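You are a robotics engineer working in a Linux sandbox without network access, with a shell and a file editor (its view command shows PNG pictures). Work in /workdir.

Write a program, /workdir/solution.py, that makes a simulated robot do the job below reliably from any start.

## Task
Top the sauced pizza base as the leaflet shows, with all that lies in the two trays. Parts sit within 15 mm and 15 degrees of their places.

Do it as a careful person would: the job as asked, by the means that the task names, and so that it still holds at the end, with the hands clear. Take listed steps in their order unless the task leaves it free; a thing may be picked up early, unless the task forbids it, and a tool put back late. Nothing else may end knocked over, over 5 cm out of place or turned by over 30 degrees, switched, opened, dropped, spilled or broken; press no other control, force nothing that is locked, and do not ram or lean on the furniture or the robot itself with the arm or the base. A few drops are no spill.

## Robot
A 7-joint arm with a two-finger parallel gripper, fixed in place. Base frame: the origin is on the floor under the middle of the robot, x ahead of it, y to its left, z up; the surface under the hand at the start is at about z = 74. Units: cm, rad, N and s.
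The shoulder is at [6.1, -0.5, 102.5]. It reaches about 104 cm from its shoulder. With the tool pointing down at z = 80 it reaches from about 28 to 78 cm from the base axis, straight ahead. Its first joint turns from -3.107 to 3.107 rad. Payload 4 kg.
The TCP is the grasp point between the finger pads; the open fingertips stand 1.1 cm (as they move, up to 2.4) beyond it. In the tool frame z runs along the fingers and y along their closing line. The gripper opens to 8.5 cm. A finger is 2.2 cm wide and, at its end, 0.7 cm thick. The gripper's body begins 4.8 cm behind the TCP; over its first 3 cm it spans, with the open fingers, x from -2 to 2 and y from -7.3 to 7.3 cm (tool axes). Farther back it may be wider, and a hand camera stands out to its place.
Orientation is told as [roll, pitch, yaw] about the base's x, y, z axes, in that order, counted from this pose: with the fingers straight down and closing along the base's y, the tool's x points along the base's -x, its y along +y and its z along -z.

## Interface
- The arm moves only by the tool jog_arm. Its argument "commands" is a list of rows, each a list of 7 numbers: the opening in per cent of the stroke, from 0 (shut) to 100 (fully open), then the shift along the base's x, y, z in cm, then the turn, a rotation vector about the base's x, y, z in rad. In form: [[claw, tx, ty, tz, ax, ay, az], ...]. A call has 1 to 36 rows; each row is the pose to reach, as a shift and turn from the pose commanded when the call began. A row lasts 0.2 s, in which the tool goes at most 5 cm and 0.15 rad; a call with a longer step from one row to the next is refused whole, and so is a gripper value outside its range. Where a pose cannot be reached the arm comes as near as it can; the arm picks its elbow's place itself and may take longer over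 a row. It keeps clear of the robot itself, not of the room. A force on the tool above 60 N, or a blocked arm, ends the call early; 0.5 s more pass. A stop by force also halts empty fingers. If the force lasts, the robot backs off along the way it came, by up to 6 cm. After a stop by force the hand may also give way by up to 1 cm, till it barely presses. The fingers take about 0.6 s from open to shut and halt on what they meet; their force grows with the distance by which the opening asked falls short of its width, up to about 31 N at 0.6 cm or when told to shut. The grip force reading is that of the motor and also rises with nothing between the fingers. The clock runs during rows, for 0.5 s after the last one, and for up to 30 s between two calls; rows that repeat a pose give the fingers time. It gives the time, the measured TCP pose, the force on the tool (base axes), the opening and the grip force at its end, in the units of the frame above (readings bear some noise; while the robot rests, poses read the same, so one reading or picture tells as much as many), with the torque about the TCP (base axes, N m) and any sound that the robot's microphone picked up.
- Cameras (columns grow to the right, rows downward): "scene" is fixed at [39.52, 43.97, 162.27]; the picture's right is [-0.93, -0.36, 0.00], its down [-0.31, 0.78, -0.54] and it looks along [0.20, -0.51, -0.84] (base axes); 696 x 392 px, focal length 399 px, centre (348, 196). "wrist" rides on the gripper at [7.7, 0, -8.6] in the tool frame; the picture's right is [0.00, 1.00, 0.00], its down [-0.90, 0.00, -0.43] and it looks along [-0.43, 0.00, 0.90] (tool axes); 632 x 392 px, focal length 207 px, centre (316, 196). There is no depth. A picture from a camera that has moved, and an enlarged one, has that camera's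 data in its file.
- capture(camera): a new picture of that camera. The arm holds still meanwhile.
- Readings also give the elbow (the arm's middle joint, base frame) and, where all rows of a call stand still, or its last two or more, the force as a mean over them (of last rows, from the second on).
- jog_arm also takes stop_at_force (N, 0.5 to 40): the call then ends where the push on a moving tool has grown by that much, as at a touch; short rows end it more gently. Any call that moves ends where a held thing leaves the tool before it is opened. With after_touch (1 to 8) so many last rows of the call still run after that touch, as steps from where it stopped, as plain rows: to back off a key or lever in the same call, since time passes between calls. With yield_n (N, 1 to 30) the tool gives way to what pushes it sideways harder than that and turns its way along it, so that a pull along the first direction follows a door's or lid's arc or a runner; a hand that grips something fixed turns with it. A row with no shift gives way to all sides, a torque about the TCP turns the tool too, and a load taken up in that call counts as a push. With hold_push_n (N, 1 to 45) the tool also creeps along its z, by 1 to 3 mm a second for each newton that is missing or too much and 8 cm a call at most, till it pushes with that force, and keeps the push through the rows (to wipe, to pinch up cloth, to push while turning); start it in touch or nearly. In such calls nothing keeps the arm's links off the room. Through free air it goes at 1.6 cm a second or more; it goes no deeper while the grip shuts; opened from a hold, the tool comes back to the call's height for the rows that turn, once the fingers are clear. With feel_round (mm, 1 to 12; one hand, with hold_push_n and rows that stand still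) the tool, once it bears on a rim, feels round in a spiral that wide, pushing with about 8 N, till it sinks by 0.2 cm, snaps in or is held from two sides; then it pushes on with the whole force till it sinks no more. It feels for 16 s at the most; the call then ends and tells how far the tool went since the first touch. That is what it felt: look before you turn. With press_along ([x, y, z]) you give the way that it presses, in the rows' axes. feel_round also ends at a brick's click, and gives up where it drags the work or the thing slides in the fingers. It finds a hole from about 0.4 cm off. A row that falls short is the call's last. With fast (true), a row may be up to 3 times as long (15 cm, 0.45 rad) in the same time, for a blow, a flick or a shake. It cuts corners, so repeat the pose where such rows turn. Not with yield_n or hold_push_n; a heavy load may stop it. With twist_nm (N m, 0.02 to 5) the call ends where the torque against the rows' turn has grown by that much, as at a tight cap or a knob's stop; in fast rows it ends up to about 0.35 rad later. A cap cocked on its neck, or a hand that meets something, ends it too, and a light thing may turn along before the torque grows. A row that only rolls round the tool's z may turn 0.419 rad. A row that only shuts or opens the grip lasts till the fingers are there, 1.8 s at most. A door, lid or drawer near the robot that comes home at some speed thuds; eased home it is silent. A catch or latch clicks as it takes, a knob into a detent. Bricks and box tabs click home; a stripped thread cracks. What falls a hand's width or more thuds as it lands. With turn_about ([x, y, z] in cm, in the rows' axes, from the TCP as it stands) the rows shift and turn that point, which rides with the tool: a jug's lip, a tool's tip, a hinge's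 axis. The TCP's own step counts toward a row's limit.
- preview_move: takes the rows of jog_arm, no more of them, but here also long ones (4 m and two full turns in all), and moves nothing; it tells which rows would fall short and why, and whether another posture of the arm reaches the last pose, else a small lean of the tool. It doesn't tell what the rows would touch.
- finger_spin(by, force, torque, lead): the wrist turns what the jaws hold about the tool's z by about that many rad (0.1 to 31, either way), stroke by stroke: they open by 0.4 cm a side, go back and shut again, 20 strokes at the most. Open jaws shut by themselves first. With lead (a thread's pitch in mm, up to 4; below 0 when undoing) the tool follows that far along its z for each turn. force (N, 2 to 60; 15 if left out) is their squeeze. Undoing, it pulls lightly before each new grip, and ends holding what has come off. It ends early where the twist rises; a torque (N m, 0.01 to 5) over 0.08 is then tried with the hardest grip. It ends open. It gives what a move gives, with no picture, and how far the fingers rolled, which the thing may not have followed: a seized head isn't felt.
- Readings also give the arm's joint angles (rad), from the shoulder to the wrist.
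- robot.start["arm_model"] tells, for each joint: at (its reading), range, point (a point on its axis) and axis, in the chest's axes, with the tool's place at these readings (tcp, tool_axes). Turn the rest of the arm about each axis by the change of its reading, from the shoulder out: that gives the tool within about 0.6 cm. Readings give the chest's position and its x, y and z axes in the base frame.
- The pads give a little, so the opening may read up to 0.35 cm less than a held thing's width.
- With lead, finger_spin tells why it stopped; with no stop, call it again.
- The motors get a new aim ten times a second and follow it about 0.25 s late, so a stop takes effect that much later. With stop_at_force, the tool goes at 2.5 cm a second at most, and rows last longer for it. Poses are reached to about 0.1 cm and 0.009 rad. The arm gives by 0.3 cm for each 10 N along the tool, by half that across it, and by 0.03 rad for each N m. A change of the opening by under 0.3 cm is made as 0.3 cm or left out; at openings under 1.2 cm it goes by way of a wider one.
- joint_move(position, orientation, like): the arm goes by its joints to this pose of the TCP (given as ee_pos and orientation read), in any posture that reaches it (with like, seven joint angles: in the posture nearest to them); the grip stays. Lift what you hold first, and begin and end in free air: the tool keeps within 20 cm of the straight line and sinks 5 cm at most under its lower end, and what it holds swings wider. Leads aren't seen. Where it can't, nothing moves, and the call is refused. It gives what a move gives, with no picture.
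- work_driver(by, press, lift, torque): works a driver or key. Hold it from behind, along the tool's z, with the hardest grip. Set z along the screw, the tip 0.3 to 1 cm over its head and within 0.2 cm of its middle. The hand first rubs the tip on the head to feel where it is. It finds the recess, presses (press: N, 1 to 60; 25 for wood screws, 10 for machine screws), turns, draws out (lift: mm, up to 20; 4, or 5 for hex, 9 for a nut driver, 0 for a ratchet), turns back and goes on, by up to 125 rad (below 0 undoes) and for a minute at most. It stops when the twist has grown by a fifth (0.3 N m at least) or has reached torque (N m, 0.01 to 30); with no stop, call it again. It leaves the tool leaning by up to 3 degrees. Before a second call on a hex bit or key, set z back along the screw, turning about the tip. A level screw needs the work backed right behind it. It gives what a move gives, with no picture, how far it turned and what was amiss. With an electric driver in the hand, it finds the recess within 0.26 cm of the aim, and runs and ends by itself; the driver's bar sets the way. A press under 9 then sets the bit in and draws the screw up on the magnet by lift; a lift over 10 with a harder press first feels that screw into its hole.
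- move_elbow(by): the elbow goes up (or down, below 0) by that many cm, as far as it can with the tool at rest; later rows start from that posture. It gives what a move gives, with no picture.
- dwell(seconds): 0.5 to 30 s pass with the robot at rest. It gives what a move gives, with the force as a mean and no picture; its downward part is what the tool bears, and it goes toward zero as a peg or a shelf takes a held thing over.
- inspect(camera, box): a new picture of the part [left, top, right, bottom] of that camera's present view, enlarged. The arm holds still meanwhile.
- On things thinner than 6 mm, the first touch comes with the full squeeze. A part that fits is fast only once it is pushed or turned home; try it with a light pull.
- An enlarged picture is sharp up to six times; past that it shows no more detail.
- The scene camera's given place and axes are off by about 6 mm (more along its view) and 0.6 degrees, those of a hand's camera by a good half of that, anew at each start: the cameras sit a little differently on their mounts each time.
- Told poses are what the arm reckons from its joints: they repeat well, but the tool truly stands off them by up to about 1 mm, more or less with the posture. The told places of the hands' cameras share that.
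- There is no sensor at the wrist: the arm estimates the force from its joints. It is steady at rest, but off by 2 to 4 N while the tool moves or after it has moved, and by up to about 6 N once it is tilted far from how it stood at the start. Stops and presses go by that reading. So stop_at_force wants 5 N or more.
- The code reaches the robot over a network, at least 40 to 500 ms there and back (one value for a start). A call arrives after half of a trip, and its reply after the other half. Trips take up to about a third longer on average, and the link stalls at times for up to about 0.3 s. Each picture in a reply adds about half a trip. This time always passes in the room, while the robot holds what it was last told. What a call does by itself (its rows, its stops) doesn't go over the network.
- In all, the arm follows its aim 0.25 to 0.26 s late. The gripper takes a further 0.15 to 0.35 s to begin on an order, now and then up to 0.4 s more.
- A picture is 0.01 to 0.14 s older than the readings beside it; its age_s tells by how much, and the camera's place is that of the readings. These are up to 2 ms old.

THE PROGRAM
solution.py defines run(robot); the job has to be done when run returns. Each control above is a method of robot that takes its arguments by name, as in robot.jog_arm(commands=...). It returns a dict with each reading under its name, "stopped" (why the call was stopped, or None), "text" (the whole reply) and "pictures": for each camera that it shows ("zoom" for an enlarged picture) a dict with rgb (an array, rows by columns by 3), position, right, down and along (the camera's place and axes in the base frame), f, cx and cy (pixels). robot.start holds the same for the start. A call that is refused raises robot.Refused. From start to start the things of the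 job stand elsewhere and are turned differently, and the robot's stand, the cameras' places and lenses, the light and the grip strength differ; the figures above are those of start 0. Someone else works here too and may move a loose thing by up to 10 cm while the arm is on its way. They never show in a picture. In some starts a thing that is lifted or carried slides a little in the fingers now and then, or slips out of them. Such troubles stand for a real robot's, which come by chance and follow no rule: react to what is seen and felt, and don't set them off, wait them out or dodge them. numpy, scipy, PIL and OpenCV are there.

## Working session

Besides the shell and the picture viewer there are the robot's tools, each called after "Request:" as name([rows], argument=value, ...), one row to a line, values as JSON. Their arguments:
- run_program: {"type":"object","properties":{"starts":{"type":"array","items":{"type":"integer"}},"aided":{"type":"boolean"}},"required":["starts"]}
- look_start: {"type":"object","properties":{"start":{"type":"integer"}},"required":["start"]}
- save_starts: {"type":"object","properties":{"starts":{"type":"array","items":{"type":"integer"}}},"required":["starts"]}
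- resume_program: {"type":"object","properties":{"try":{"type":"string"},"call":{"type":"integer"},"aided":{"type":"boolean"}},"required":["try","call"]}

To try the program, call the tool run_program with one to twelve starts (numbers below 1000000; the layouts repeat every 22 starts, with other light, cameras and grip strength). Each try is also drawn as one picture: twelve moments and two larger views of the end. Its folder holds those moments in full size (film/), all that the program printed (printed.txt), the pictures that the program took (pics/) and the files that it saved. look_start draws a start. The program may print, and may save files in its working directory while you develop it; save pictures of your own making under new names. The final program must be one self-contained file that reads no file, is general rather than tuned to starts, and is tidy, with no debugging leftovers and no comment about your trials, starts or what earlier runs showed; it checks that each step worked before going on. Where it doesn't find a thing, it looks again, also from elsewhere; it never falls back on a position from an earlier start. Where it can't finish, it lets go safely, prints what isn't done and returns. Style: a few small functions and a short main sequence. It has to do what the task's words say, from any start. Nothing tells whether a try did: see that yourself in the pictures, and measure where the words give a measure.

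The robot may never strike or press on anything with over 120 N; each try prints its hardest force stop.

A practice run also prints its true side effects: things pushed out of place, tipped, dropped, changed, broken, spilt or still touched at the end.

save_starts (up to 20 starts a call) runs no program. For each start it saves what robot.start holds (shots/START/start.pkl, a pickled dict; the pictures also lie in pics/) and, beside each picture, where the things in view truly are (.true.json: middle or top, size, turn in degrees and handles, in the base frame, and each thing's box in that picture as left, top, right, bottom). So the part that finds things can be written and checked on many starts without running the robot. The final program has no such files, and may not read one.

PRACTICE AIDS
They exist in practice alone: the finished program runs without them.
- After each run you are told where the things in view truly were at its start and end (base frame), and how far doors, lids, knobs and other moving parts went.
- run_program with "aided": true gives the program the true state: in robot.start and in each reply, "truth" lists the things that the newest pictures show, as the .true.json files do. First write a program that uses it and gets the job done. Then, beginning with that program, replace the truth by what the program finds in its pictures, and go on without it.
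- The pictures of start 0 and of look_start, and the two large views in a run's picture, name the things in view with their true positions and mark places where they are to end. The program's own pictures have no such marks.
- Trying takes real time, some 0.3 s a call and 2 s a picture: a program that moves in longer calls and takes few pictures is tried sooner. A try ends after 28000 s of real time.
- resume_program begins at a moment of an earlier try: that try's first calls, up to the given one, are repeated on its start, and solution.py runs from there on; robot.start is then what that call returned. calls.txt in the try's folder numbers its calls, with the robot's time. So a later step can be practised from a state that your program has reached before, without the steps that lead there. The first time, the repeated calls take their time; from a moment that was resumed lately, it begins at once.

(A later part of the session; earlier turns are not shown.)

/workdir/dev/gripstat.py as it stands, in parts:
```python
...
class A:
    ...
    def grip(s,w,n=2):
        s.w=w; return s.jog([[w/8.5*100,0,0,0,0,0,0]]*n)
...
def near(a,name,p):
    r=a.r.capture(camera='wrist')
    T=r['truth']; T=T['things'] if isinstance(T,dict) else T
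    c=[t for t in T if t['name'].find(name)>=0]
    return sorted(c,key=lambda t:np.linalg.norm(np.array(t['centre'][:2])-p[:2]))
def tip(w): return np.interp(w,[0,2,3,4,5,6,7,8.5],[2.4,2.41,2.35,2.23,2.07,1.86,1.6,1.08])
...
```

Request:
resume_program(try="013_start7", call=145, aided=true)

```text
start 7: the program ran to its end; ended at 247 s after 4 calls; force stops 0; side effects: pz curd broken; picture: runs/014_start7/film.png
truly, at the start (base frame, cm): thick tomato slice middle [49.6, 23.2, 76.3], turned -90.0 degrees; thick tomato slice middle [49.6, 31.8, 76.3], turned -67.0 degrees; thick tomato slice middle [58.0, 23.2, 76.3], turned -44.0 degrees; thick tomato slice middle [58.0, 31.8, 76.3], turned -21.0 degrees; thick tomato slice middle [66.4, 23.2, 76.3], turned 2.0 degrees; mozzarella slice middle [50.0, -19.1, 76.4], turned -90.0 degrees; mozzarella slice middle [50.0, -25.5, 76.4], turned -90.0 degrees; mozzarella slice middle [50.0, -31.9, 76.4], turned -90.0 degrees; mozzarella slice middle [58.0, -19.1, 76.4], turned -90.0 degrees; mozzarella slice middle [58.0, -25.5, 76.4], turned -90.0 degrees; sausage ball middle [58.0, -31.9, 77.1], turned -90.0 degrees; sausage ball middle [66.0, -19.1, 77.1], turned -20.0 degrees; sausage ball middle [66.0, -25.5, 77.1], turned 50.0 degrees; sausage ball middle [66.0, -31.9, 77.1], turned 120.0 degrees; olive half middle [66.4, 31.8, 76.4], turned -90.0 degrees; topping tray middle [58.0, 27.5, 76.0], turned -90.0 degrees
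truly, at the end (base frame, cm): thick tomato slice middle [50.9, 1.0, 77.0], turned -129.0 degrees; thick tomato slice middle [58.3, 8.1, 77.0], turned -25.0 degrees; thick tomato slice middle [57.7, -6.1, 77.0], turned -6.0 degrees; thick tomato slice middle [58.4, 1.0, 77.0], turned 4.0 degrees; mozzarella slice middle [50.1, -19.1, 76.4], turned -90.0 degrees; mozzarella slice middle [50.0, -25.5, 76.4], turned -90.0 degrees; mozzarella slice middle [50.0, -31.9, 76.4], turned -90.0 degrees; mozzarella slice middle [58.2, 8.3, 78.1], turned -90.0 degrees; mozzarella slice middle [58.0, -25.5, 76.4], turned -90.0 degrees; sausage ball middle [58.0, -31.9, 77.1], turned -90.0 degrees; sausage ball middle [66.0, -19.1, 77.1], turned -20.0 degrees; sausage ball middle [66.0, -25.5, 77.1], turned 50.0 degrees; sausage ball middle [66.0, -31.9, 77.1], turned 120.0 degrees; topping tray middle [58.0, -25.5, 76.0], turned -90.0 degrees; sauced pizza base middle [58.0, 1.0, 76.5], turned -90.0 degrees; small pizza screen middle [58.0, 1.0, 75.6], turned -90.0 degrees
time_s: 241.5
ee_pos: [50.09, -19.15, 78.52]
orientation: [0.003, 0.0, 1.691]
force: [-1.1, 1.0, 1.7]
wrist_torque: [-0.22, -0.21, 0.22]
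gripper_width: 4.79
grasp_force: 0.0
joint angles: [-0.236, 0.742, 0.271, 1.728, -0.276, 0.712, -0.801]
elbow: [33.59, -7.17, 133.4]
joints allow a turn about the tool's z of: [2.967, -5.061]
chest position: [0.0, 0.01, 102.49]
chest axes: [[1.0, 0.0, 0.0], [0.0, 1.0, 0.0], [0.0, 0.0, 1.0]]
time_s: 243.5
ee_pos: [50.09, -19.15, 78.54]
orientation: [0.003, 0.002, 1.691]
force: [-1.1, 1.0, 1.6]
mean force: [-1.09, 0.97, 1.75]
wrist_torque: [-0.23, -0.21, 0.21]
gripper_width: 3.44
grasp_force: 2.6
joint angles: [-0.236, 0.74, 0.271, 1.728, -0.276, 0.712, -0.801]
elbow: [33.59, -7.17, 133.4]
joints allow a turn about the tool's z of: [2.967, -5.061]
chest position: [0.0, 0.01, 102.49]
chest axes: [[1.0, 0.0, 0.0], [0.0, 1.0, 0.0], [0.0, 0.0, 1.0]]
stopped in row 1: the held thing left the tool; the commanded pose is now the measured one
244.5 2.69 23.9 [50.1, -19.15, 78.55]
245.6 3.08 0.1 [50.1, -19.16, 78.55]
246.7 3.08 0.0 [50.1, -19.15, 78.55]
```

```bash
cd /workdir && cat > solution.py <<'EOF'
import time
def run(robot):
    def s(r): print(r['time_s'],r['gripper_width'],r['grasp_force'],r['ee_pos'],r['stopped'])
    s(robot.jog_arm(commands=[[100*3.05/8.5,0,0,0,0,0,0]]))
    for i in range(4): robot.capture(camera='wrist')
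    time.sleep(2)
    robot.capture(camera='wrist')
    for i in range(3):
        s(robot.dwell(seconds=0.5))
EOF
python - <<'EOF'
import re
for st in (3,5,6,7):
    L=[l.split() for l in open(f'/workdir/runs/013_start{st}/calls.txt')]
    L=[l for l in L if l[0].isdigit()]
    print(st,[(round(float(L[i-1][1])-float(L[i-2][1]),1),round(float(L[i][1])-float(L[i-1][1]),1)) for i in range(len(L)) if L[i][3]=='dwell'])
EOF
```

```text
3 [(1.9, 2.1), (1.2, 2.0), (1.1, 2.1), (1.0, 2.1), (1.2, 2.1), (1.2, 2.1), (2.0, 2.0), (1.2, 2.1), (1.1, 2.1), (1.3, 2.0), (1.2, 2.0), (1.9, 2.1), (1.6, 2.1), (1.4, 2.0), (1.2, 2.1), (2.2, 2.1)]
5 [(1.4, 2.3), (1.4, 2.3), (1.2, 2.2), (2.4, 2.3), (2.5, 2.3), (1.4, 2.2), (1.6, 2.3), (1.4, 2.2), (1.4, 2.3), (1.8, 2.2), (1.4, 2.3), (1.4, 2.3), (1.3, 2.3), (2.0, 2.3), (1.4, 2.2)]
6 [(1.2, 2.1), (1.7, 2.1), (1.2, 2.1), (2.3, 2.1), (1.2, 2.1), (1.0, 2.1), (1.2, 2.1), (1.2, 2.1), (1.2, 2.1), (1.2, 2.1), (1.3, 2.2), (1.4, 2.1), (1.4, 2.1), (1.4, 2.1), (1.2, 2.1), (1.2, 2.1), (1.2, 2.1), (1.2, 2.1), (1.2, 2.1), (1.2, 2.1), (1.2, 2.1), (1.2, 2.1)]
7 [(1.4, 2.0), (1.9, 2.1), (1.1, 2.1), (1.4, 2.0), (1.4, 2.0), (1.2, 2.0), (2.0, 2.0), (1.2, 2.1), (1.2, 2.0)]
```

Request:
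resume_program(try="013_start7", call=145)

```text
start 7: the program ran to its end; ended at 249 s after 9 calls; force stops 0; side effects: pz curd broken; picture: runs/015_start7/film.png
truly, at the start (base frame, cm): thick tomato slice middle [49.6, 23.2, 76.3], turned -90.0 degrees; thick tomato slice middle [49.6, 31.8, 76.3], turned -67.0 degrees; thick tomato slice middle [58.0, 23.2, 76.3], turned -44.0 degrees; thick tomato slice middle [58.0, 31.8, 76.3], turned -21.0 degrees; thick tomato slice middle [66.4, 23.2, 76.3], turned 2.0 degrees; mozzarella slice middle [50.0, -19.1, 76.4], turned -90.0 degrees; mozzarella slice middle [50.0, -25.5, 76.4], turned -90.0 degrees; mozzarella slice middle [50.0, -31.9, 76.4], turned -90.0 degrees; mozzarella slice middle [58.0, -19.1, 76.4], turned -90.0 degrees; mozzarella slice middle [58.0, -25.5, 76.4], turned -90.0 degrees; sausage ball middle [58.0, -31.9, 77.1], turned -90.0 degrees; sausage ball middle [66.0, -19.1, 77.1], turned -20.0 degrees; sausage ball middle [66.0, -25.5, 77.1], turned 50.0 degrees; sausage ball middle [66.0, -31.9, 77.1], turned 120.0 degrees; olive half middle [66.4, 31.8, 76.4], turned -90.0 degrees; topping tray middle [58.0, 27.5, 76.0], turned -90.0 degrees
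truly, at the end (base frame, cm): thick tomato slice middle [50.9, 1.0, 77.0], turned -129.0 degrees; thick tomato slice middle [58.3, 8.1, 77.0], turned -25.0 degrees; thick tomato slice middle [57.7, -6.1, 77.0], turned -6.0 degrees; thick tomato slice middle [58.4, 1.0, 77.0], turned 4.0 degrees; mozzarella slice middle [50.1, -19.1, 76.4], turned -90.0 degrees; mozzarella slice middle [50.0, -25.5, 76.4], turned -90.0 degrees; mozzarella slice middle [50.0, -31.9, 76.4], turned -90.0 degrees; mozzarella slice middle [58.2, 8.3, 78.1], turned -90.0 degrees; mozzarella slice middle [58.0, -25.5, 76.4], turned -90.0 degrees; sausage ball middle [58.0, -31.9, 77.1], turned -90.0 degrees; sausage ball middle [66.0, -19.1, 77.1], turned -20.0 degrees; sausage ball middle [66.0, -25.5, 77.1], turned 50.0 degrees; sausage ball middle [66.0, -31.9, 77.1], turned 120.0 degrees; topping tray middle [58.0, -25.5, 76.0], turned -90.0 degrees; sauced pizza base middle [58.0, 1.0, 76.5], turned -90.0 degrees; small pizza screen middle [58.0, 1.0, 75.6], turned -90.0 degrees
243.5 3.44 2.6 [50.09, -19.15, 78.54] stopped in row 1: the held thing left the tool; the commanded pose is now the measured one
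247.0 3.08 0.0 [50.1, -19.16, 78.55] None
248.0 3.08 0.1 [50.1, -19.15, 78.55] None
249.1 3.08 0.0 [50.1, -19.15, 78.55] None
```

```bash
cd /workdir && ls runs/015_start7/pics; cat runs/015_start7/calls.txt | tail -10; python - <<'EOF'
import cv2,glob,numpy as np,json
F=sorted(glob.glob('/workdir/runs/015_start7/pics/*wrist.png'))
ims=[cv2.resize(cv2.imread(f)[180:300,250:380],None,fx=2.5,fy=2.5) for f in F[-7:]]
cv2.imwrite('/tmp/a.png',np.hstack(ims))
for f in F[-7:]: print(f, json.load(open(f[:-4]+'.json')).get('age_s'))
EOF
```

```text
176_wrist.json
176_wrist.png
177_wrist.json
177_wrist.png
178_wrist.json
178_wrist.png
179_wrist.json
179_wrist.png
180_wrist.json
180_wrist.png
145 241.5 s jog_arm
146 243.5 s jog_arm
147 243.5 s capture
148 243.6 s capture
149 243.7 s capture
150 243.8 s capture
151 245.9 s capture
152 247.0 s dwell
153 248.0 s dwell
154 249.1 s dwell
/workdir/runs/015_start7/pics/176_wrist.png 0.106
/workdir/runs/015_start7/pics/177_wrist.png 0.096
/workdir/runs/015_start7/pics/178_wrist.png 0.12
/workdir/runs/015_start7/pics/179_wrist.png 0.11
/workdir/runs/015_start7/pics/180_wrist.png 0.108
```

View /tmp/a.png

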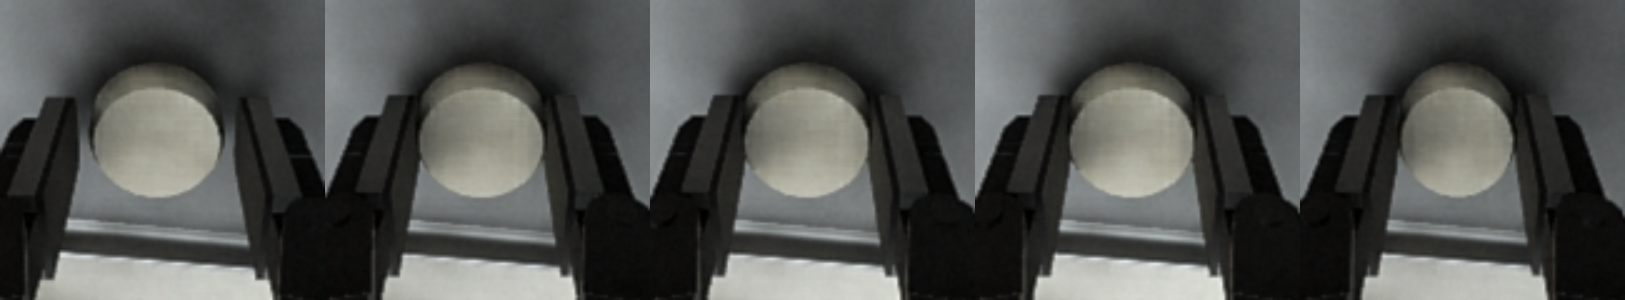

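```bash
cd /workdir && cat > dev/series.py <<'EOF'
import time, numpy as np
def gap(r):
    g=r['pictures']['wrist']['rgb'][246:252].astype(float).mean((0,2))
    d=g<45
    l=max(i for i in range(200,312) if d[i-6:i].all()); rr=min(i for i in range(320,430) if d[i:i+6].all())
    return rr-l
def run(robot):
    def s(r): print(r['time_s'],r['gripper_width'],r['grasp_force'],r['ee_pos'],r['stopped'])
    print(gap(robot.capture(camera='wrist')))
    s(robot.jog_arm(commands=ROWS))
    o=[]
    for i in range(30):
        o.append(gap(robot.capture(camera='wrist'))); time.sleep(.03)
    print(o)
    s(robot.dwell(seconds=0.5))
    print(gap(robot.capture(camera='wrist')))
EOF
cat dev/series.py > solution.py; echo "ROWS=[[100*3.05/8.5,0,0,0.03,0,0,0]]" >> solution.py
```

```text
(no output)
```

Request:
resume_program(try="013_start7", call=145)

```text
start 7: the program ran to its end; ended at 249 s after 34 calls; force stops 0; side effects: pz curd is still touched; picture: runs/016_start7/film.png
truly, at the start (base frame, cm): thick tomato slice middle [49.6, 23.2, 76.3], turned -90.0 degrees; thick tomato slice middle [49.6, 31.8, 76.3], turned -67.0 degrees; thick tomato slice middle [58.0, 23.2, 76.3], turned -44.0 degrees; thick tomato slice middle [58.0, 31.8, 76.3], turned -21.0 degrees; thick tomato slice middle [66.4, 23.2, 76.3], turned 2.0 degrees; mozzarella slice middle [50.0, -19.1, 76.4], turned -90.0 degrees; mozzarella slice middle [50.0, -25.5, 76.4], turned -90.0 degrees; mozzarella slice middle [50.0, -31.9, 76.4], turned -90.0 degrees; mozzarella slice middle [58.0, -19.1, 76.4], turned -90.0 degrees; mozzarella slice middle [58.0, -25.5, 76.4], turned -90.0 degrees; sausage ball middle [58.0, -31.9, 77.1], turned -90.0 degrees; sausage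 ball middle [66.0, -19.1, 77.1], turned -20.0 degrees; sausage ball middle [66.0, -25.5, 77.1], turned 50.0 degrees; sausage ball middle [66.0, -31.9, 77.1], turned 120.0 degrees; olive half middle [66.4, 31.8, 76.4], turned -90.0 degrees; topping tray middle [58.0, 27.5, 76.0], turned -90.0 degrees
truly, at the end (base frame, cm): thick tomato slice middle [50.9, 1.0, 77.0], turned -129.0 degrees; thick tomato slice middle [58.3, 8.1, 77.0], turned -25.0 degrees; thick tomato slice middle [57.7, -6.1, 77.0], turned -6.0 degrees; thick tomato slice middle [58.4, 1.0, 77.0], turned 4.0 degrees; mozzarella slice middle [50.1, -19.1, 76.4], turned -90.0 degrees; mozzarella slice middle [50.0, -25.5, 76.4], turned -90.0 degrees; mozzarella slice middle [50.0, -31.9, 76.4], turned -90.0 degrees; mozzarella slice middle [58.2, 8.3, 78.1], turned -90.0 degrees; mozzarella slice middle [58.0, -25.5, 76.4], turned -90.0 degrees; sausage ball middle [58.0, -31.9, 77.1], turned -90.0 degrees; sausage ball middle [66.0, -19.1, 77.1], turned -20.0 degrees; sausage ball middle [66.0, -25.5, 77.1], turned 50.0 degrees; sausage ball middle [66.0, -31.9, 77.1], turned 120.0 degrees; topping tray middle [58.0, -25.5, 76.0], turned -90.0 degrees; sauced pizza base middle [58.0, 1.0, 76.5], turned -90.0 degrees; small pizza screen middle [58.0, 1.0, 75.6], turned -90.0 degrees
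77
243.8 3.28 15.4 [50.09, -19.15, 78.53] stopped in row 1: the held thing left the tool; the commanded pose is now the measured one
[60, 56, 66, 51, 54, 51, 52, 55, 54, 65, 65, 65, 64, 52, 54, 66, 50, 57, 54, 51, 51, 57, 51, 51, 57, 51, 54, 66, 54, 57]
248.6 3.16 4.1 [50.09, -19.15, 78.54] None
54
```

```bash
cd /workdir && python - <<'EOF'
s=open('dev/series.py').read()
a=s.index('def gap'); b=s.index('def run')
s=s[:a]+'''def gap(r):
    g=r['pictures']['wrist']['rgb'][290:294,240:400].astype(float).mean((0,2))
    return round(float(np.clip((g-40)/80,0,1).sum()),1)
'''+s[b:]
open('dev/series.py','w').write(s)
import cv2,glob,numpy as np
exec(s[:s.index('def run')])
for d in ('015','016'):
    print([gap({'pictures':{'wrist':{'rgb':cv2.imread(f)}}}) for f in sorted(glob.glob(f'runs/{d}_start7/pics/*wrist.png'))])
EOF
cat dev/series.py > solution.py; echo "ROWS=[[100*3.05/8.5,0,0,0.2,0,0,0]]" >> solution.py
```

```text
[92.2, 76.3, 75.8, 75.7, 72.9]
[100.3, 87.0, 76.0, 75.5, 74.7, 74.7, 74.7, 73.0, 72.3, 77.8, 92.5, 92.3, 92.2, 91.2, 75.7, 74.9, 74.8, 73.9, 74.4, 74.2, 74.0, 74.0, 74.4, 74.0, 73.9, 74.5, 74.1, 74.3, 74.6, 74.1, 74.3, 74.3]
```

Request:
resume_program(try="013_start7", call=145)

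```text
start 7: the program ran to its end; ended at 248 s after 34 calls; force stops 0; side effects: pz curd broken; picture: runs/017_start7/film.png
truly, at the start (base frame, cm): thick tomato slice middle [49.6, 23.2, 76.3], turned -90.0 degrees; thick tomato slice middle [49.6, 31.8, 76.3], turned -67.0 degrees; thick tomato slice middle [58.0, 23.2, 76.3], turned -44.0 degrees; thick tomato slice middle [58.0, 31.8, 76.3], turned -21.0 degrees; thick tomato slice middle [66.4, 23.2, 76.3], turned 2.0 degrees; mozzarella slice middle [50.0, -19.1, 76.4], turned -90.0 degrees; mozzarella slice middle [50.0, -25.5, 76.4], turned -90.0 degrees; mozzarella slice middle [50.0, -31.9, 76.4], turned -90.0 degrees; mozzarella slice middle [58.0, -19.1, 76.4], turned -90.0 degrees; mozzarella slice middle [58.0, -25.5, 76.4], turned -90.0 degrees; sausage ball middle [58.0, -31.9, 77.1], turned -90.0 degrees; sausage ball middle [66.0, -19.1, 77.1], turned -20.0 degrees; sausage ball middle [66.0, -25.5, 77.1], turned 50.0 degrees; sausage ball middle [66.0, -31.9, 77.1], turned 120.0 degrees; olive half middle [66.4, 31.8, 76.4], turned -90.0 degrees; topping tray middle [58.0, 27.5, 76.0], turned -90.0 degrees
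truly, at the end (base frame, cm): thick tomato slice middle [50.9, 1.0, 77.0], turned -129.0 degrees; thick tomato slice middle [58.3, 8.1, 77.0], turned -25.0 degrees; thick tomato slice middle [57.7, -6.1, 77.0], turned -6.0 degrees; thick tomato slice middle [58.4, 1.0, 77.0], turned 4.0 degrees; mozzarella slice middle [50.1, -19.1, 76.4], turned -90.0 degrees; mozzarella slice middle [50.0, -25.5, 76.4], turned -90.0 degrees; mozzarella slice middle [50.0, -31.9, 76.4], turned -90.0 degrees; mozzarella slice middle [58.2, 8.3, 78.1], turned -90.0 degrees; mozzarella slice middle [58.0, -25.5, 76.4], turned -90.0 degrees; sausage ball middle [58.0, -31.9, 77.1], turned -90.0 degrees; sausage ball middle [66.0, -19.1, 77.1], turned -20.0 degrees; sausage ball middle [66.0, -25.5, 77.1], turned 50.0 degrees; sausage ball middle [66.0, -31.9, 77.1], turned 120.0 degrees; topping tray middle [58.0, -25.5, 76.0], turned -90.0 degrees; sauced pizza base middle [58.0, 1.0, 76.5], turned -90.0 degrees; small pizza screen middle [58.0, 1.0, 75.6], turned -90.0 degrees
100.3
242.8 2.83 30.0 [50.08, -19.14, 78.67] None
[69.9, 65.7, 62.8, 61.3, 80.8, 73.3, 73.6, 73.7, 73.6, 73.7, 73.6, 73.6, 73.7, 73.6, 73.7, 74.1, 73.3, 73.7, 73.5, 73.3, 73.4, 73.8, 73.4, 73.2, 73.9, 73.4, 73.7, 74.0, 73.5, 73.7]
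247.6 3.11 0.1 [50.09, -19.15, 78.68] None
73.7
```

```bash
cd /workdir && sed -i 's/range(30)/range(16)/' dev/series.py; cat dev/series.py > solution.py; echo "ROWS=[[100*3.9/8.5,0,0,0.2,0,0,0]]" >> solution.py
```

```text
(no output)
```

Request:
resume_program(try="013_start7", call=145)

```text
start 7: the program ran to its end; ended at 246 s after 20 calls; force stops 0; side effects: none; picture: runs/018_start7/film.png
truly, at the start (base frame, cm): thick tomato slice middle [49.6, 23.2, 76.3], turned -90.0 degrees; thick tomato slice middle [49.6, 31.8, 76.3], turned -67.0 degrees; thick tomato slice middle [58.0, 23.2, 76.3], turned -44.0 degrees; thick tomato slice middle [58.0, 31.8, 76.3], turned -21.0 degrees; thick tomato slice middle [66.4, 23.2, 76.3], turned 2.0 degrees; mozzarella slice middle [50.0, -19.1, 76.4], turned -90.0 degrees; mozzarella slice middle [50.0, -25.5, 76.4], turned -90.0 degrees; mozzarella slice middle [50.0, -31.9, 76.4], turned -90.0 degrees; mozzarella slice middle [58.0, -19.1, 76.4], turned -90.0 degrees; mozzarella slice middle [58.0, -25.5, 76.4], turned -90.0 degrees; sausage ball middle [58.0, -31.9, 77.1], turned -90.0 degrees; sausage ball middle [66.0, -19.1, 77.1], turned -20.0 degrees; sausage ball middle [66.0, -25.5, 77.1], turned 50.0 degrees; sausage ball middle [66.0, -31.9, 77.1], turned 120.0 degrees; olive half middle [66.4, 31.8, 76.4], turned -90.0 degrees; topping tray middle [58.0, 27.5, 76.0], turned -90.0 degrees
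truly, at the end (base frame, cm): thick tomato slice middle [50.9, 1.0, 77.0], turned -129.0 degrees; thick tomato slice middle [58.3, 8.1, 77.0], turned -25.0 degrees; thick tomato slice middle [57.7, -6.1, 77.0], turned -6.0 degrees; thick tomato slice middle [58.4, 1.0, 77.0], turned 4.0 degrees; mozzarella slice middle [50.0, -19.1, 76.4], turned -90.0 degrees; mozzarella slice middle [50.0, -25.5, 76.4], turned -90.0 degrees; mozzarella slice middle [50.0, -31.9, 76.4], turned -90.0 degrees; mozzarella slice middle [58.2, 8.3, 78.1], turned -90.0 degrees; mozzarella slice middle [58.0, -25.5, 76.4], turned -90.0 degrees; sausage ball middle [58.0, -31.9, 77.1], turned -90.0 degrees; sausage ball middle [66.0, -19.1, 77.1], turned -20.0 degrees; sausage ball middle [66.0, -25.5, 77.1], turned 50.0 degrees; sausage ball middle [66.0, -31.9, 77.1], turned 120.0 degrees; topping tray middle [58.0, -25.5, 76.0], turned -90.0 degrees; sauced pizza base middle [58.0, 1.0, 76.5], turned -90.0 degrees; small pizza screen middle [58.0, 1.0, 75.6], turned -90.0 degrees
100.3
242.8 3.89 0.0 [50.06, -19.12, 78.66] None
[89.5, 89.6, 89.8, 89.2, 89.3, 89.4, 89.3, 89.5, 89.3, 89.5, 89.4, 89.2, 89.5, 89.2, 89.6, 89.9]
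245.8 3.89 0.1 [50.06, -19.12, 78.65] None
89.6
```

```bash
cd /workdir && cat > solution.py <<'EOF'
def run(robot):
    t=[robot.start['time_s']]
    def s(r):
        d=r['time_s']-t[0]; t[0]=r['time_s']
        return '%.1fs %.2f/%.1f%s'%(d,r['gripper_width'],r['grasp_force'],'L' if r['stopped'] else '')
    for w,n in ((2.9,8),(3.0,8),(3.05,8),(3.1,8)):
        o=[]
        for i in range(n):
            a=s(robot.jog_arm(commands=[[100*w/8.5,0,0,0,0,0,0]])); r=robot.dwell(seconds=1.0)
            o.append(a+'>'+s(r)[5:])
            s(robot.jog_arm(commands=[[100*4.8/8.5,0,0,0,0,0,0]]))
        print(w,r['ee_pos'],' | '.join(o))
EOF
```

```text
(no output)
```

Request:
resume_program(try="013_start7", call=145)

```text
start 7: the program ran to its end; ended at 366 s after 96 calls; force stops 0; side effects: pz curd broken; picture: runs/019_start7/film.png
truly, at the start (base frame, cm): thick tomato slice middle [49.6, 23.2, 76.3], turned -90.0 degrees; thick tomato slice middle [49.6, 31.8, 76.3], turned -67.0 degrees; thick tomato slice middle [58.0, 23.2, 76.3], turned -44.0 degrees; thick tomato slice middle [58.0, 31.8, 76.3], turned -21.0 degrees; thick tomato slice middle [66.4, 23.2, 76.3], turned 2.0 degrees; mozzarella slice middle [50.0, -19.1, 76.4], turned -90.0 degrees; mozzarella slice middle [50.0, -25.5, 76.4], turned -90.0 degrees; mozzarella slice middle [50.0, -31.9, 76.4], turned -90.0 degrees; mozzarella slice middle [58.0, -19.1, 76.4], turned -90.0 degrees; mozzarella slice middle [58.0, -25.5, 76.4], turned -90.0 degrees; sausage ball middle [58.0, -31.9, 77.1], turned -90.0 degrees; sausage ball middle [66.0, -19.1, 77.1], turned -20.0 degrees; sausage ball middle [66.0, -25.5, 77.1], turned 50.0 degrees; sausage ball middle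 [66.0, -31.9, 77.1], turned 120.0 degrees; olive half middle [66.4, 31.8, 76.4], turned -90.0 degrees; topping tray middle [58.0, 27.5, 76.0], turned -90.0 degrees
truly, at the end (base frame, cm): thick tomato slice middle [50.9, 1.0, 77.0], turned -129.0 degrees; thick tomato slice middle [58.3, 8.1, 77.0], turned -25.0 degrees; thick tomato slice middle [57.7, -6.1, 77.0], turned -6.0 degrees; thick tomato slice middle [58.4, 1.0, 77.0], turned 4.0 degrees; mozzarella slice middle [50.1, -19.1, 76.4], turned -90.0 degrees; mozzarella slice middle [50.0, -25.5, 76.4], turned -90.0 degrees; mozzarella slice middle [50.0, -31.9, 76.4], turned -90.0 degrees; mozzarella slice middle [58.2, 8.3, 78.1], turned -90.0 degrees; mozzarella slice middle [58.0, -25.5, 76.4], turned -90.0 degrees; sausage ball middle [58.0, -31.9, 77.1], turned -90.0 degrees; sausage ball middle [66.0, -19.1, 77.1], turned -20.0 degrees; sausage ball middle [66.0, -25.5, 77.1], turned 50.0 degrees; sausage ball middle [66.0, -31.9, 77.1], turned 120.0 degrees; topping tray middle [58.0, -25.5, 76.0], turned -90.0 degrees; sauced pizza base middle [58.0, 1.0, 76.5], turned -90.0 degrees; small pizza screen middle [58.0, 1.0, 75.6], turned -90.0 degrees
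2.9 [50.09, -19.16, 78.51] 1.2s 3.05/15.4>2.83/0.0 | 1.3s 2.83/0.0>2.83/0.0 | 1.2s 2.83/0.1>2.83/0.0 | 1.1s 2.83/0.0>2.83/0.1 | 1.2s 2.83/0.1>2.83/0.1 | 1.1s 2.83/0.0>2.83/0.1 | 1.0s 2.83/0.1>2.83/0.1 | 1.2s 2.83/0.0>2.83/0.1
3.0 [50.09, -19.16, 78.51] 1.1s 3.05/0.1>3.05/0.0 | 1.2s 3.05/0.1>3.05/0.0 | 1.1s 3.05/0.1>3.05/0.0 | 1.2s 3.05/0.1>3.05/0.0 | 1.1s 3.05/0.1>3.05/0.0 | 1.1s 3.05/0.0>3.05/0.1 | 1.2s 3.05/0.0>3.05/0.1 | 1.1s 3.05/0.1>3.05/0.2
3.05 [50.09, -19.16, 78.51] 1.2s 3.05/0.0>3.05/0.1 | 1.1s 3.05/0.1>3.05/0.0 | 0.9s 3.05/0.1>3.05/0.0 | 1.2s 3.05/0.0>3.05/0.0 | 1.1s 3.05/0.0>3.05/0.2 | 1.2s 3.05/0.0>3.05/0.1 | 1.1s 3.05/0.0>3.05/0.0 | 1.2s 3.05/0.0>3.05/0.1
3.1 [50.09, -19.16, 78.51] 1.3s 3.16/0.0>3.16/0.1 | 1.1s 3.16/0.1>3.16/0.0 | 1.2s 3.16/0.1>3.16/0.0 | 1.3s 3.16/0.0>3.16/0.1 | 1.2s 3.16/0.0>3.16/0.0 | 1.1s 3.16/0.0>3.16/0.1 | 1.2s 3.16/0.0>3.16/0.0 | 1.2s 3.16/0.0>3.16/0.1
```

```bash
cd /workdir && sed -i 's/((2.9,8),(3.0,8),(3.05,8),(3.1,8))/((4.0,2),(3.05,16),(2.95,8))/' solution.py
```

```text
(no output)
```

Request:
resume_program(try="013_start7", call=145)

```text
start 7: the program ran to its end; ended at 343 s after 78 calls; force stops 0; side effects: pz curd broken; picture: runs/020_start7/film.png
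truly, at the start (base frame, cm): thick tomato slice middle [49.6, 23.2, 76.3], turned -90.0 degrees; thick tomato slice middle [49.6, 31.8, 76.3], turned -67.0 degrees; thick tomato slice middle [58.0, 23.2, 76.3], turned -44.0 degrees; thick tomato slice middle [58.0, 31.8, 76.3], turned -21.0 degrees; thick tomato slice middle [66.4, 23.2, 76.3], turned 2.0 degrees; mozzarella slice middle [50.0, -19.1, 76.4], turned -90.0 degrees; mozzarella slice middle [50.0, -25.5, 76.4], turned -90.0 degrees; mozzarella slice middle [50.0, -31.9, 76.4], turned -90.0 degrees; mozzarella slice middle [58.0, -19.1, 76.4], turned -90.0 degrees; mozzarella slice middle [58.0, -25.5, 76.4], turned -90.0 degrees; sausage ball middle [58.0, -31.9, 77.1], turned -90.0 degrees; sausage ball middle [66.0, -19.1, 77.1], turned -20.0 degrees; sausage ball middle [66.0, -25.5, 77.1], turned 50.0 degrees; sausage ball middle [66.0, -31.9, 77.1], turned 120.0 degrees; olive half middle [66.4, 31.8, 76.4], turned -90.0 degrees; topping tray middle [58.0, 27.5, 76.0], turned -90.0 degrees
truly, at the end (base frame, cm): thick tomato slice middle [50.9, 1.0, 77.0], turned -129.0 degrees; thick tomato slice middle [58.3, 8.1, 77.0], turned -25.0 degrees; thick tomato slice middle [57.7, -6.1, 77.0], turned -6.0 degrees; thick tomato slice middle [58.4, 1.0, 77.0], turned 4.0 degrees; mozzarella slice middle [50.1, -19.1, 76.4], turned -90.0 degrees; mozzarella slice middle [50.0, -25.5, 76.4], turned -90.0 degrees; mozzarella slice middle [50.0, -31.9, 76.4], turned -90.0 degrees; mozzarella slice middle [58.2, 8.3, 78.1], turned -90.0 degrees; mozzarella slice middle [58.0, -25.5, 76.4], turned -90.0 degrees; sausage ball middle [58.0, -31.9, 77.1], turned -90.0 degrees; sausage ball middle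 [66.0, -19.1, 77.1], turned -20.0 degrees; sausage ball middle [66.0, -25.5, 77.1], turned 50.0 degrees; sausage ball middle [66.0, -31.9, 77.1], turned 120.0 degrees; topping tray middle [58.0, -25.5, 76.0], turned -90.0 degrees; sauced pizza base middle [58.0, 1.0, 76.5], turned -90.0 degrees; small pizza screen middle [58.0, 1.0, 75.6], turned -90.0 degrees
4.0 [50.09, -19.15, 78.52] 0.9s 4.00/0.0>4.00/0.0 | 1.1s 4.00/0.0>4.00/0.0
3.05 [50.08, -19.14, 78.46] 2.0s 3.11/0.0L>3.11/0.1 | 1.0s 3.11/0.0>3.11/0.0 | 1.2s 3.11/0.0>3.11/0.1 | 1.1s 3.11/0.0>3.11/0.1 | 1.0s 3.11/0.1>3.11/0.1 | 1.1s 3.11/0.0>3.11/0.1 | 1.2s 3.11/0.0>3.11/0.0 | 1.1s 3.11/0.0>3.11/0.1 | 1.1s 3.11/0.0>3.11/0.0 | 1.2s 3.11/0.1>3.11/0.0 | 1.3s 3.11/0.0>3.11/0.0 | 1.2s 3.11/0.0>3.11/0.0 | 1.1s 3.11/0.1>3.11/0.0 | 1.2s 3.11/0.0>3.11/0.0 | 1.1s 3.11/0.0>3.11/0.1 | 1.2s 3.11/0.1>3.11/0.0
2.95 [50.08, -19.14, 78.46] 1.1s 3.00/0.0>3.00/0.0 | 1.2s 3.00/0.1>3.00/0.0 | 1.2s 3.00/0.0>3.00/0.1 | 1.1s 3.00/0.1>3.00/0.1 | 1.2s 3.00/0.0>3.00/0.2 | 1.1s 3.00/0.2>3.00/0.0 | 1.2s 3.00/0.0>3.00/0.0 | 1.2s 3.00/0.0>3.00/0.1
```

```bash
cd /workdir && sed -i 's/((4.0,2),(3.05,16),(2.95,8))/((3.05,6),(2.95,6))/; s/^    for w,n in/    s(robot.jog_arm(commands=[[100*4.8\/8.5,0,0,-0.1,0,0,0]]))\n    for w,n in/' solution.py; cat solution.py
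```

```text
def run(robot):
    t=[robot.start['time_s']]
    def s(r):
        d=r['time_s']-t[0]; t[0]=r['time_s']
        return '%.1fs %.2f/%.1f%s'%(d,r['gripper_width'],r['grasp_force'],'L' if r['stopped'] else '')
    s(robot.jog_arm(commands=[[100*4.8/8.5,0,0,-0.1,0,0,0]]))
    for w,n in ((3.05,6),(2.95,6)):
        o=[]
        for i in range(n):
            a=s(robot.jog_arm(commands=[[100*w/8.5,0,0,0,0,0,0]])); r=robot.dwell(seconds=1.0)
            o.append(a+'>'+s(r)[5:])
            s(robot.jog_arm(commands=[[100*4.8/8.5,0,0,0,0,0,0]]))
        print(w,r['ee_pos'],' | '.join(o))
```

Request:
resume_program(try="013_start7", call=145)

```text
start 7: the program ran to its end; ended at 289 s after 37 calls; force stops 0; side effects: pz curd broken; picture: runs/021_start7/film.png
truly, at the start (base frame, cm): thick tomato slice middle [49.6, 23.2, 76.3], turned -90.0 degrees; thick tomato slice middle [49.6, 31.8, 76.3], turned -67.0 degrees; thick tomato slice middle [58.0, 23.2, 76.3], turned -44.0 degrees; thick tomato slice middle [58.0, 31.8, 76.3], turned -21.0 degrees; thick tomato slice middle [66.4, 23.2, 76.3], turned 2.0 degrees; mozzarella slice middle [50.0, -19.1, 76.4], turned -90.0 degrees; mozzarella slice middle [50.0, -25.5, 76.4], turned -90.0 degrees; mozzarella slice middle [50.0, -31.9, 76.4], turned -90.0 degrees; mozzarella slice middle [58.0, -19.1, 76.4], turned -90.0 degrees; mozzarella slice middle [58.0, -25.5, 76.4], turned -90.0 degrees; sausage ball middle [58.0, -31.9, 77.1], turned -90.0 degrees; sausage ball middle [66.0, -19.1, 77.1], turned -20.0 degrees; sausage ball middle [66.0, -25.5, 77.1], turned 50.0 degrees; sausage ball middle [66.0, -31.9, 77.1], turned 120.0 degrees; olive half middle [66.4,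 31.8, 76.4], turned -90.0 degrees; topping tray middle [58.0, 27.5, 76.0], turned -90.0 degrees
truly, at the end (base frame, cm): thick tomato slice middle [50.9, 1.0, 77.0], turned -129.0 degrees; thick tomato slice middle [58.3, 8.1, 77.0], turned -25.0 degrees; thick tomato slice middle [57.7, -6.1, 77.0], turned -6.0 degrees; thick tomato slice middle [58.4, 1.0, 77.0], turned 4.0 degrees; mozzarella slice middle [50.1, -19.1, 76.4], turned -90.0 degrees; mozzarella slice middle [50.0, -25.5, 76.4], turned -90.0 degrees; mozzarella slice middle [50.0, -31.9, 76.4], turned -90.0 degrees; mozzarella slice middle [58.2, 8.3, 78.1], turned -90.0 degrees; mozzarella slice middle [58.0, -25.5, 76.4], turned -90.0 degrees; sausage ball middle [58.0, -31.9, 77.1], turned -90.0 degrees; sausage ball middle [66.0, -19.1, 77.1], turned -20.0 degrees; sausage ball middle [66.0, -25.5, 77.1], turned 50.0 degrees; sausage ball middle [66.0, -31.9, 77.1], turned 120.0 degrees; topping tray middle [58.0, -25.5, 76.0], turned -90.0 degrees; sauced pizza base middle [58.0, 1.0, 76.5], turned -90.0 degrees; small pizza screen middle [58.0, 1.0, 75.6], turned -90.0 degrees
3.05 [50.09, -19.14, 78.45] 1.3s 3.25/9.3>3.25/9.1 | 1.2s 3.16/14.2>3.19/4.2 | 1.1s 2.91/33.7>3.05/0.0 | 1.0s 3.05/0.0>3.05/0.0 | 1.2s 3.05/0.1>3.05/0.1 | 1.1s 3.05/0.1>3.05/0.0
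2.95 [50.09, -19.14, 78.45] 1.2s 2.97/0.1>2.97/0.0 | 1.1s 2.97/0.1>2.97/0.1 | 1.2s 2.97/0.0>2.97/0.0 | 1.1s 2.97/0.1>2.97/0.0 | 1.2s 2.97/0.0>2.97/0.1 | 1.1s 2.97/0.0>2.97/0.0
```

```bash
cd /workdir && cat > solution.py <<'EOF'
def run(robot):
    t=[robot.start['time_s']]
    def s(r):
        d=r['time_s']-t[0]; t[0]=r['time_s']
        return '%.2f/%.1f%s'%(r['gripper_width'],r['grasp_force'],'L' if r['stopped'] else '')
    def go(dz=0,rz=0):
        r=robot.jog_arm(commands=[[100*4.8/8.5,0,0,dz,0,0,rz]]*2); s(r); print('pose',r['ee_pos'],r['orientation'])
    def test(asks):
      o=[]
      for w in asks:
            a=s(robot.jog_arm(commands=[[100*w/8.5,0,0,0,0,0,0]])); r=robot.dwell(seconds=1.0)
            o.append('%.2f: '%w+a+'>'+s(r))
            s(robot.jog_arm(commands=[[100*4.8/8.5,0,0,0,0,0,0]]))
      print(' | '.join(o))
    go(-0.3); test((3.15,3.15,3.1,3.1,3.05,3.05,3.05))
    go(0,-0.12); test((3.15,3.1,3.05,3.05))
    go(0,-0.12); test((3.15,3.1,3.05,3.05))
    go(0.15); test((3.15,3.1,3.05,3.05))
    go(0.15); test((3.15,3.1,3.05,3.05))
    go(0.15); test((3.15,3.1,3.05,3.05))
EOF
```

```text
(no output)
```

Request:
resume_program(try="013_start7", call=145)

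```text
start 7: the program ran to its end; ended at 352 s after 87 calls; force stops 0; side effects: pz curd broken; picture: runs/022_start7/film.png
truly, at the start (base frame, cm): thick tomato slice middle [49.6, 23.2, 76.3], turned -90.0 degrees; thick tomato slice middle [49.6, 31.8, 76.3], turned -67.0 degrees; thick tomato slice middle [58.0, 23.2, 76.3], turned -44.0 degrees; thick tomato slice middle [58.0, 31.8, 76.3], turned -21.0 degrees; thick tomato slice middle [66.4, 23.2, 76.3], turned 2.0 degrees; mozzarella slice middle [50.0, -19.1, 76.4], turned -90.0 degrees; mozzarella slice middle [50.0, -25.5, 76.4], turned -90.0 degrees; mozzarella slice middle [50.0, -31.9, 76.4], turned -90.0 degrees; mozzarella slice middle [58.0, -19.1, 76.4], turned -90.0 degrees; mozzarella slice middle [58.0, -25.5, 76.4], turned -90.0 degrees; sausage ball middle [58.0, -31.9, 77.1], turned -90.0 degrees; sausage ball middle [66.0, -19.1, 77.1], turned -20.0 degrees; sausage ball middle [66.0, -25.5, 77.1], turned 50.0 degrees; sausage ball middle [66.0, -31.9, 77.1], turned 120.0 degrees; olive half middle [66.4, 31.8, 76.4], turned -90.0 degrees; topping tray middle [58.0, 27.5, 76.0], turned -90.0 degrees
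truly, at the end (base frame, cm): thick tomato slice middle [50.9, 1.0, 77.0], turned -129.0 degrees; thick tomato slice middle [58.3, 8.1, 77.0], turned -25.0 degrees; thick tomato slice middle [57.7, -6.1, 77.0], turned -6.0 degrees; thick tomato slice middle [65.3, 1.0, 77.0], turned -53.0 degrees; thick tomato slice middle [58.4, 1.0, 77.0], turned 4.0 degrees; mozzarella slice middle [50.1, -19.1, 76.4], turned -91.0 degrees; mozzarella slice middle [50.0, -25.5, 76.4], turned -90.0 degrees; mozzarella slice middle [50.0, -31.9, 76.4], turned -90.0 degrees; mozzarella slice middle [58.2, 8.3, 78.1], turned -90.0 degrees; mozzarella slice middle [58.0, -25.5, 76.4], turned -90.0 degrees; sausage ball middle [58.0, -31.9, 77.1], turned -90.0 degrees; sausage ball middle [66.0, -19.1, 77.1], turned -20.0 degrees; sausage ball middle [66.0, -25.5, 77.1], turned 50.0 degrees; sausage ball middle [66.0, -31.9, 77.1], turned 120.0 degrees; topping tray middle [58.0, -25.5, 76.0], turned -90.0 degrees; sauced pizza base middle [58.0, 1.0, 76.5], turned -90.0 degrees
pose [50.11, -19.14, 78.2] [0.003, 0.0, 1.691]
3.15: 3.33/9.8>3.33/9.3 | 3.15: 3.33/10.0>3.33/10.2 | 3.10: 3.08/0.0>3.08/0.1 | 3.10: 3.08/0.1>3.08/0.0 | 3.05: 3.08/0.1>3.08/0.1 | 3.05: 3.08/0.0>3.08/0.1 | 3.05: 3.08/0.1>3.08/0.0
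pose [50.09, -19.1, 78.19] [0.003, 0.002, 1.573]
3.15: 3.16/0.1>3.16/0.0 | 3.10: 3.08/0.1>3.08/0.1 | 3.05: 3.08/0.0>3.08/0.1 | 3.05: 3.08/0.0>3.08/0.0
pose [50.1, -19.15, 78.22] [0.003, 0.002, 1.454]
3.15: 3.16/0.2>3.16/0.0 | 3.10: 3.08/0.1>3.08/0.1 | 3.05: 3.08/0.1>3.08/0.1 | 3.05: 3.08/0.2>3.08/0.1
pose [50.08, -19.12, 78.35] [0.004, 0.002, 1.454]
3.15: 3.16/0.1>3.16/0.1 | 3.10: 3.08/0.1>3.08/0.0 | 3.05: 3.08/0.1>3.08/0.1 | 3.05: 3.08/0.1>3.08/0.1
pose [50.08, -19.16, 78.45] [0.002, 0.002, 1.454]
3.15: 3.16/0.0>3.16/0.0 | 3.10: 3.08/0.0>3.08/0.0 | 3.05: 3.08/0.2>3.08/0.1 | 3.05: 3.08/0.0>3.08/0.1
pose [50.04, -19.13, 78.7] [0.002, 0.002, 1.454]
3.15: 3.16/0.1>3.16/0.1 | 3.10: 3.08/0.0>3.08/0.2 | 3.05: 3.08/0.1>3.08/0.0 | 3.05: 3.08/0.0>3.08/0.1
```

```bash
cd /workdir
python - <<'EOF'
s=open('dev/gripstat.py').read()
s=s[:s.index('def run(robot)')]
s+='''
def run(robot):
    a=A(robot); D=[]; rng=np.random.default_rng(int(abs(robot.start['ee_pos'][0])*100))
    for name,d,up,seqs in PLAN:
      a.last=robot.joint_move(position=[52,5,112],orientation=[0,0,3.14159],like=[0,.5,0,1.5,0,1.2,0])
      M=[t for t in near(a,name,np.array([6,0])) if np.hypot(t['centre'][0]-6,t['centre'][1])<69.5]
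      for pi,(t,asks) in enumerate(zip(M,seqs)):
        c=np.array(t['centre'])
        for k in range(2):
            a.go([c[0],c[1],84],np.pi,w=d+1.2); a.go([c[0],c[1],c[2]+4],np.pi)
            c0=c; c=np.array(near(a,name,c)[0]['centre'])
            if np.linalg.norm(c-c0)<.3: break
        else: a.go([c[0],c[1],84],np.pi); continue
        for w in asks:
            a.go([c[0],c[1],75.8+up+tip(w)+rng.uniform(-.08,.12)],np.pi+rng.uniform(-.07,.07),w=d+1.2,hold=1)
            l0=a.last; l=a.grip(w,1); r=robot.dwell(seconds=1.0)
            D.append(dict(name=name,piece=pi,ask=w,w0=l0['gripper_width'],z=l0['ee_pos'][2],yaw=l0['orientation'][2],dt=l['time_s']-l0['time_s'],dd=r['time_s']-l['time_s'],w1=l['gripper_width'],f1=l['grasp_force'],L=bool(l['stopped']),w2=r['gripper_width'],f2=r['grasp_force']))
            a.grip(d+1.2,1)
            if r['grasp_force']<.5 and w<d-.32: break
        a.go([c[0],c[1],84],np.pi)
    pickle.dump(D,open('stat.pkl','wb'))
def up(x,n,k): return [round(x-.05*i,2) for i in range(n) for _ in range(k)]
PLAN=[('mozz',3.6,.25,[up(3.55,9,3)]*3+[[3.0]*10+[2.9]*8,[3.05]*10+[2.95]*8]),
      ('saus',3.05,.7,[up(3.05,8,3)]*2),('oli',2.1,.25,[up(2.1,7,3)])]
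'''
open('dev/sweep.py','w').write(s)
open('solution.py','w').write(s)
EOF
```

```text
(no output)
```

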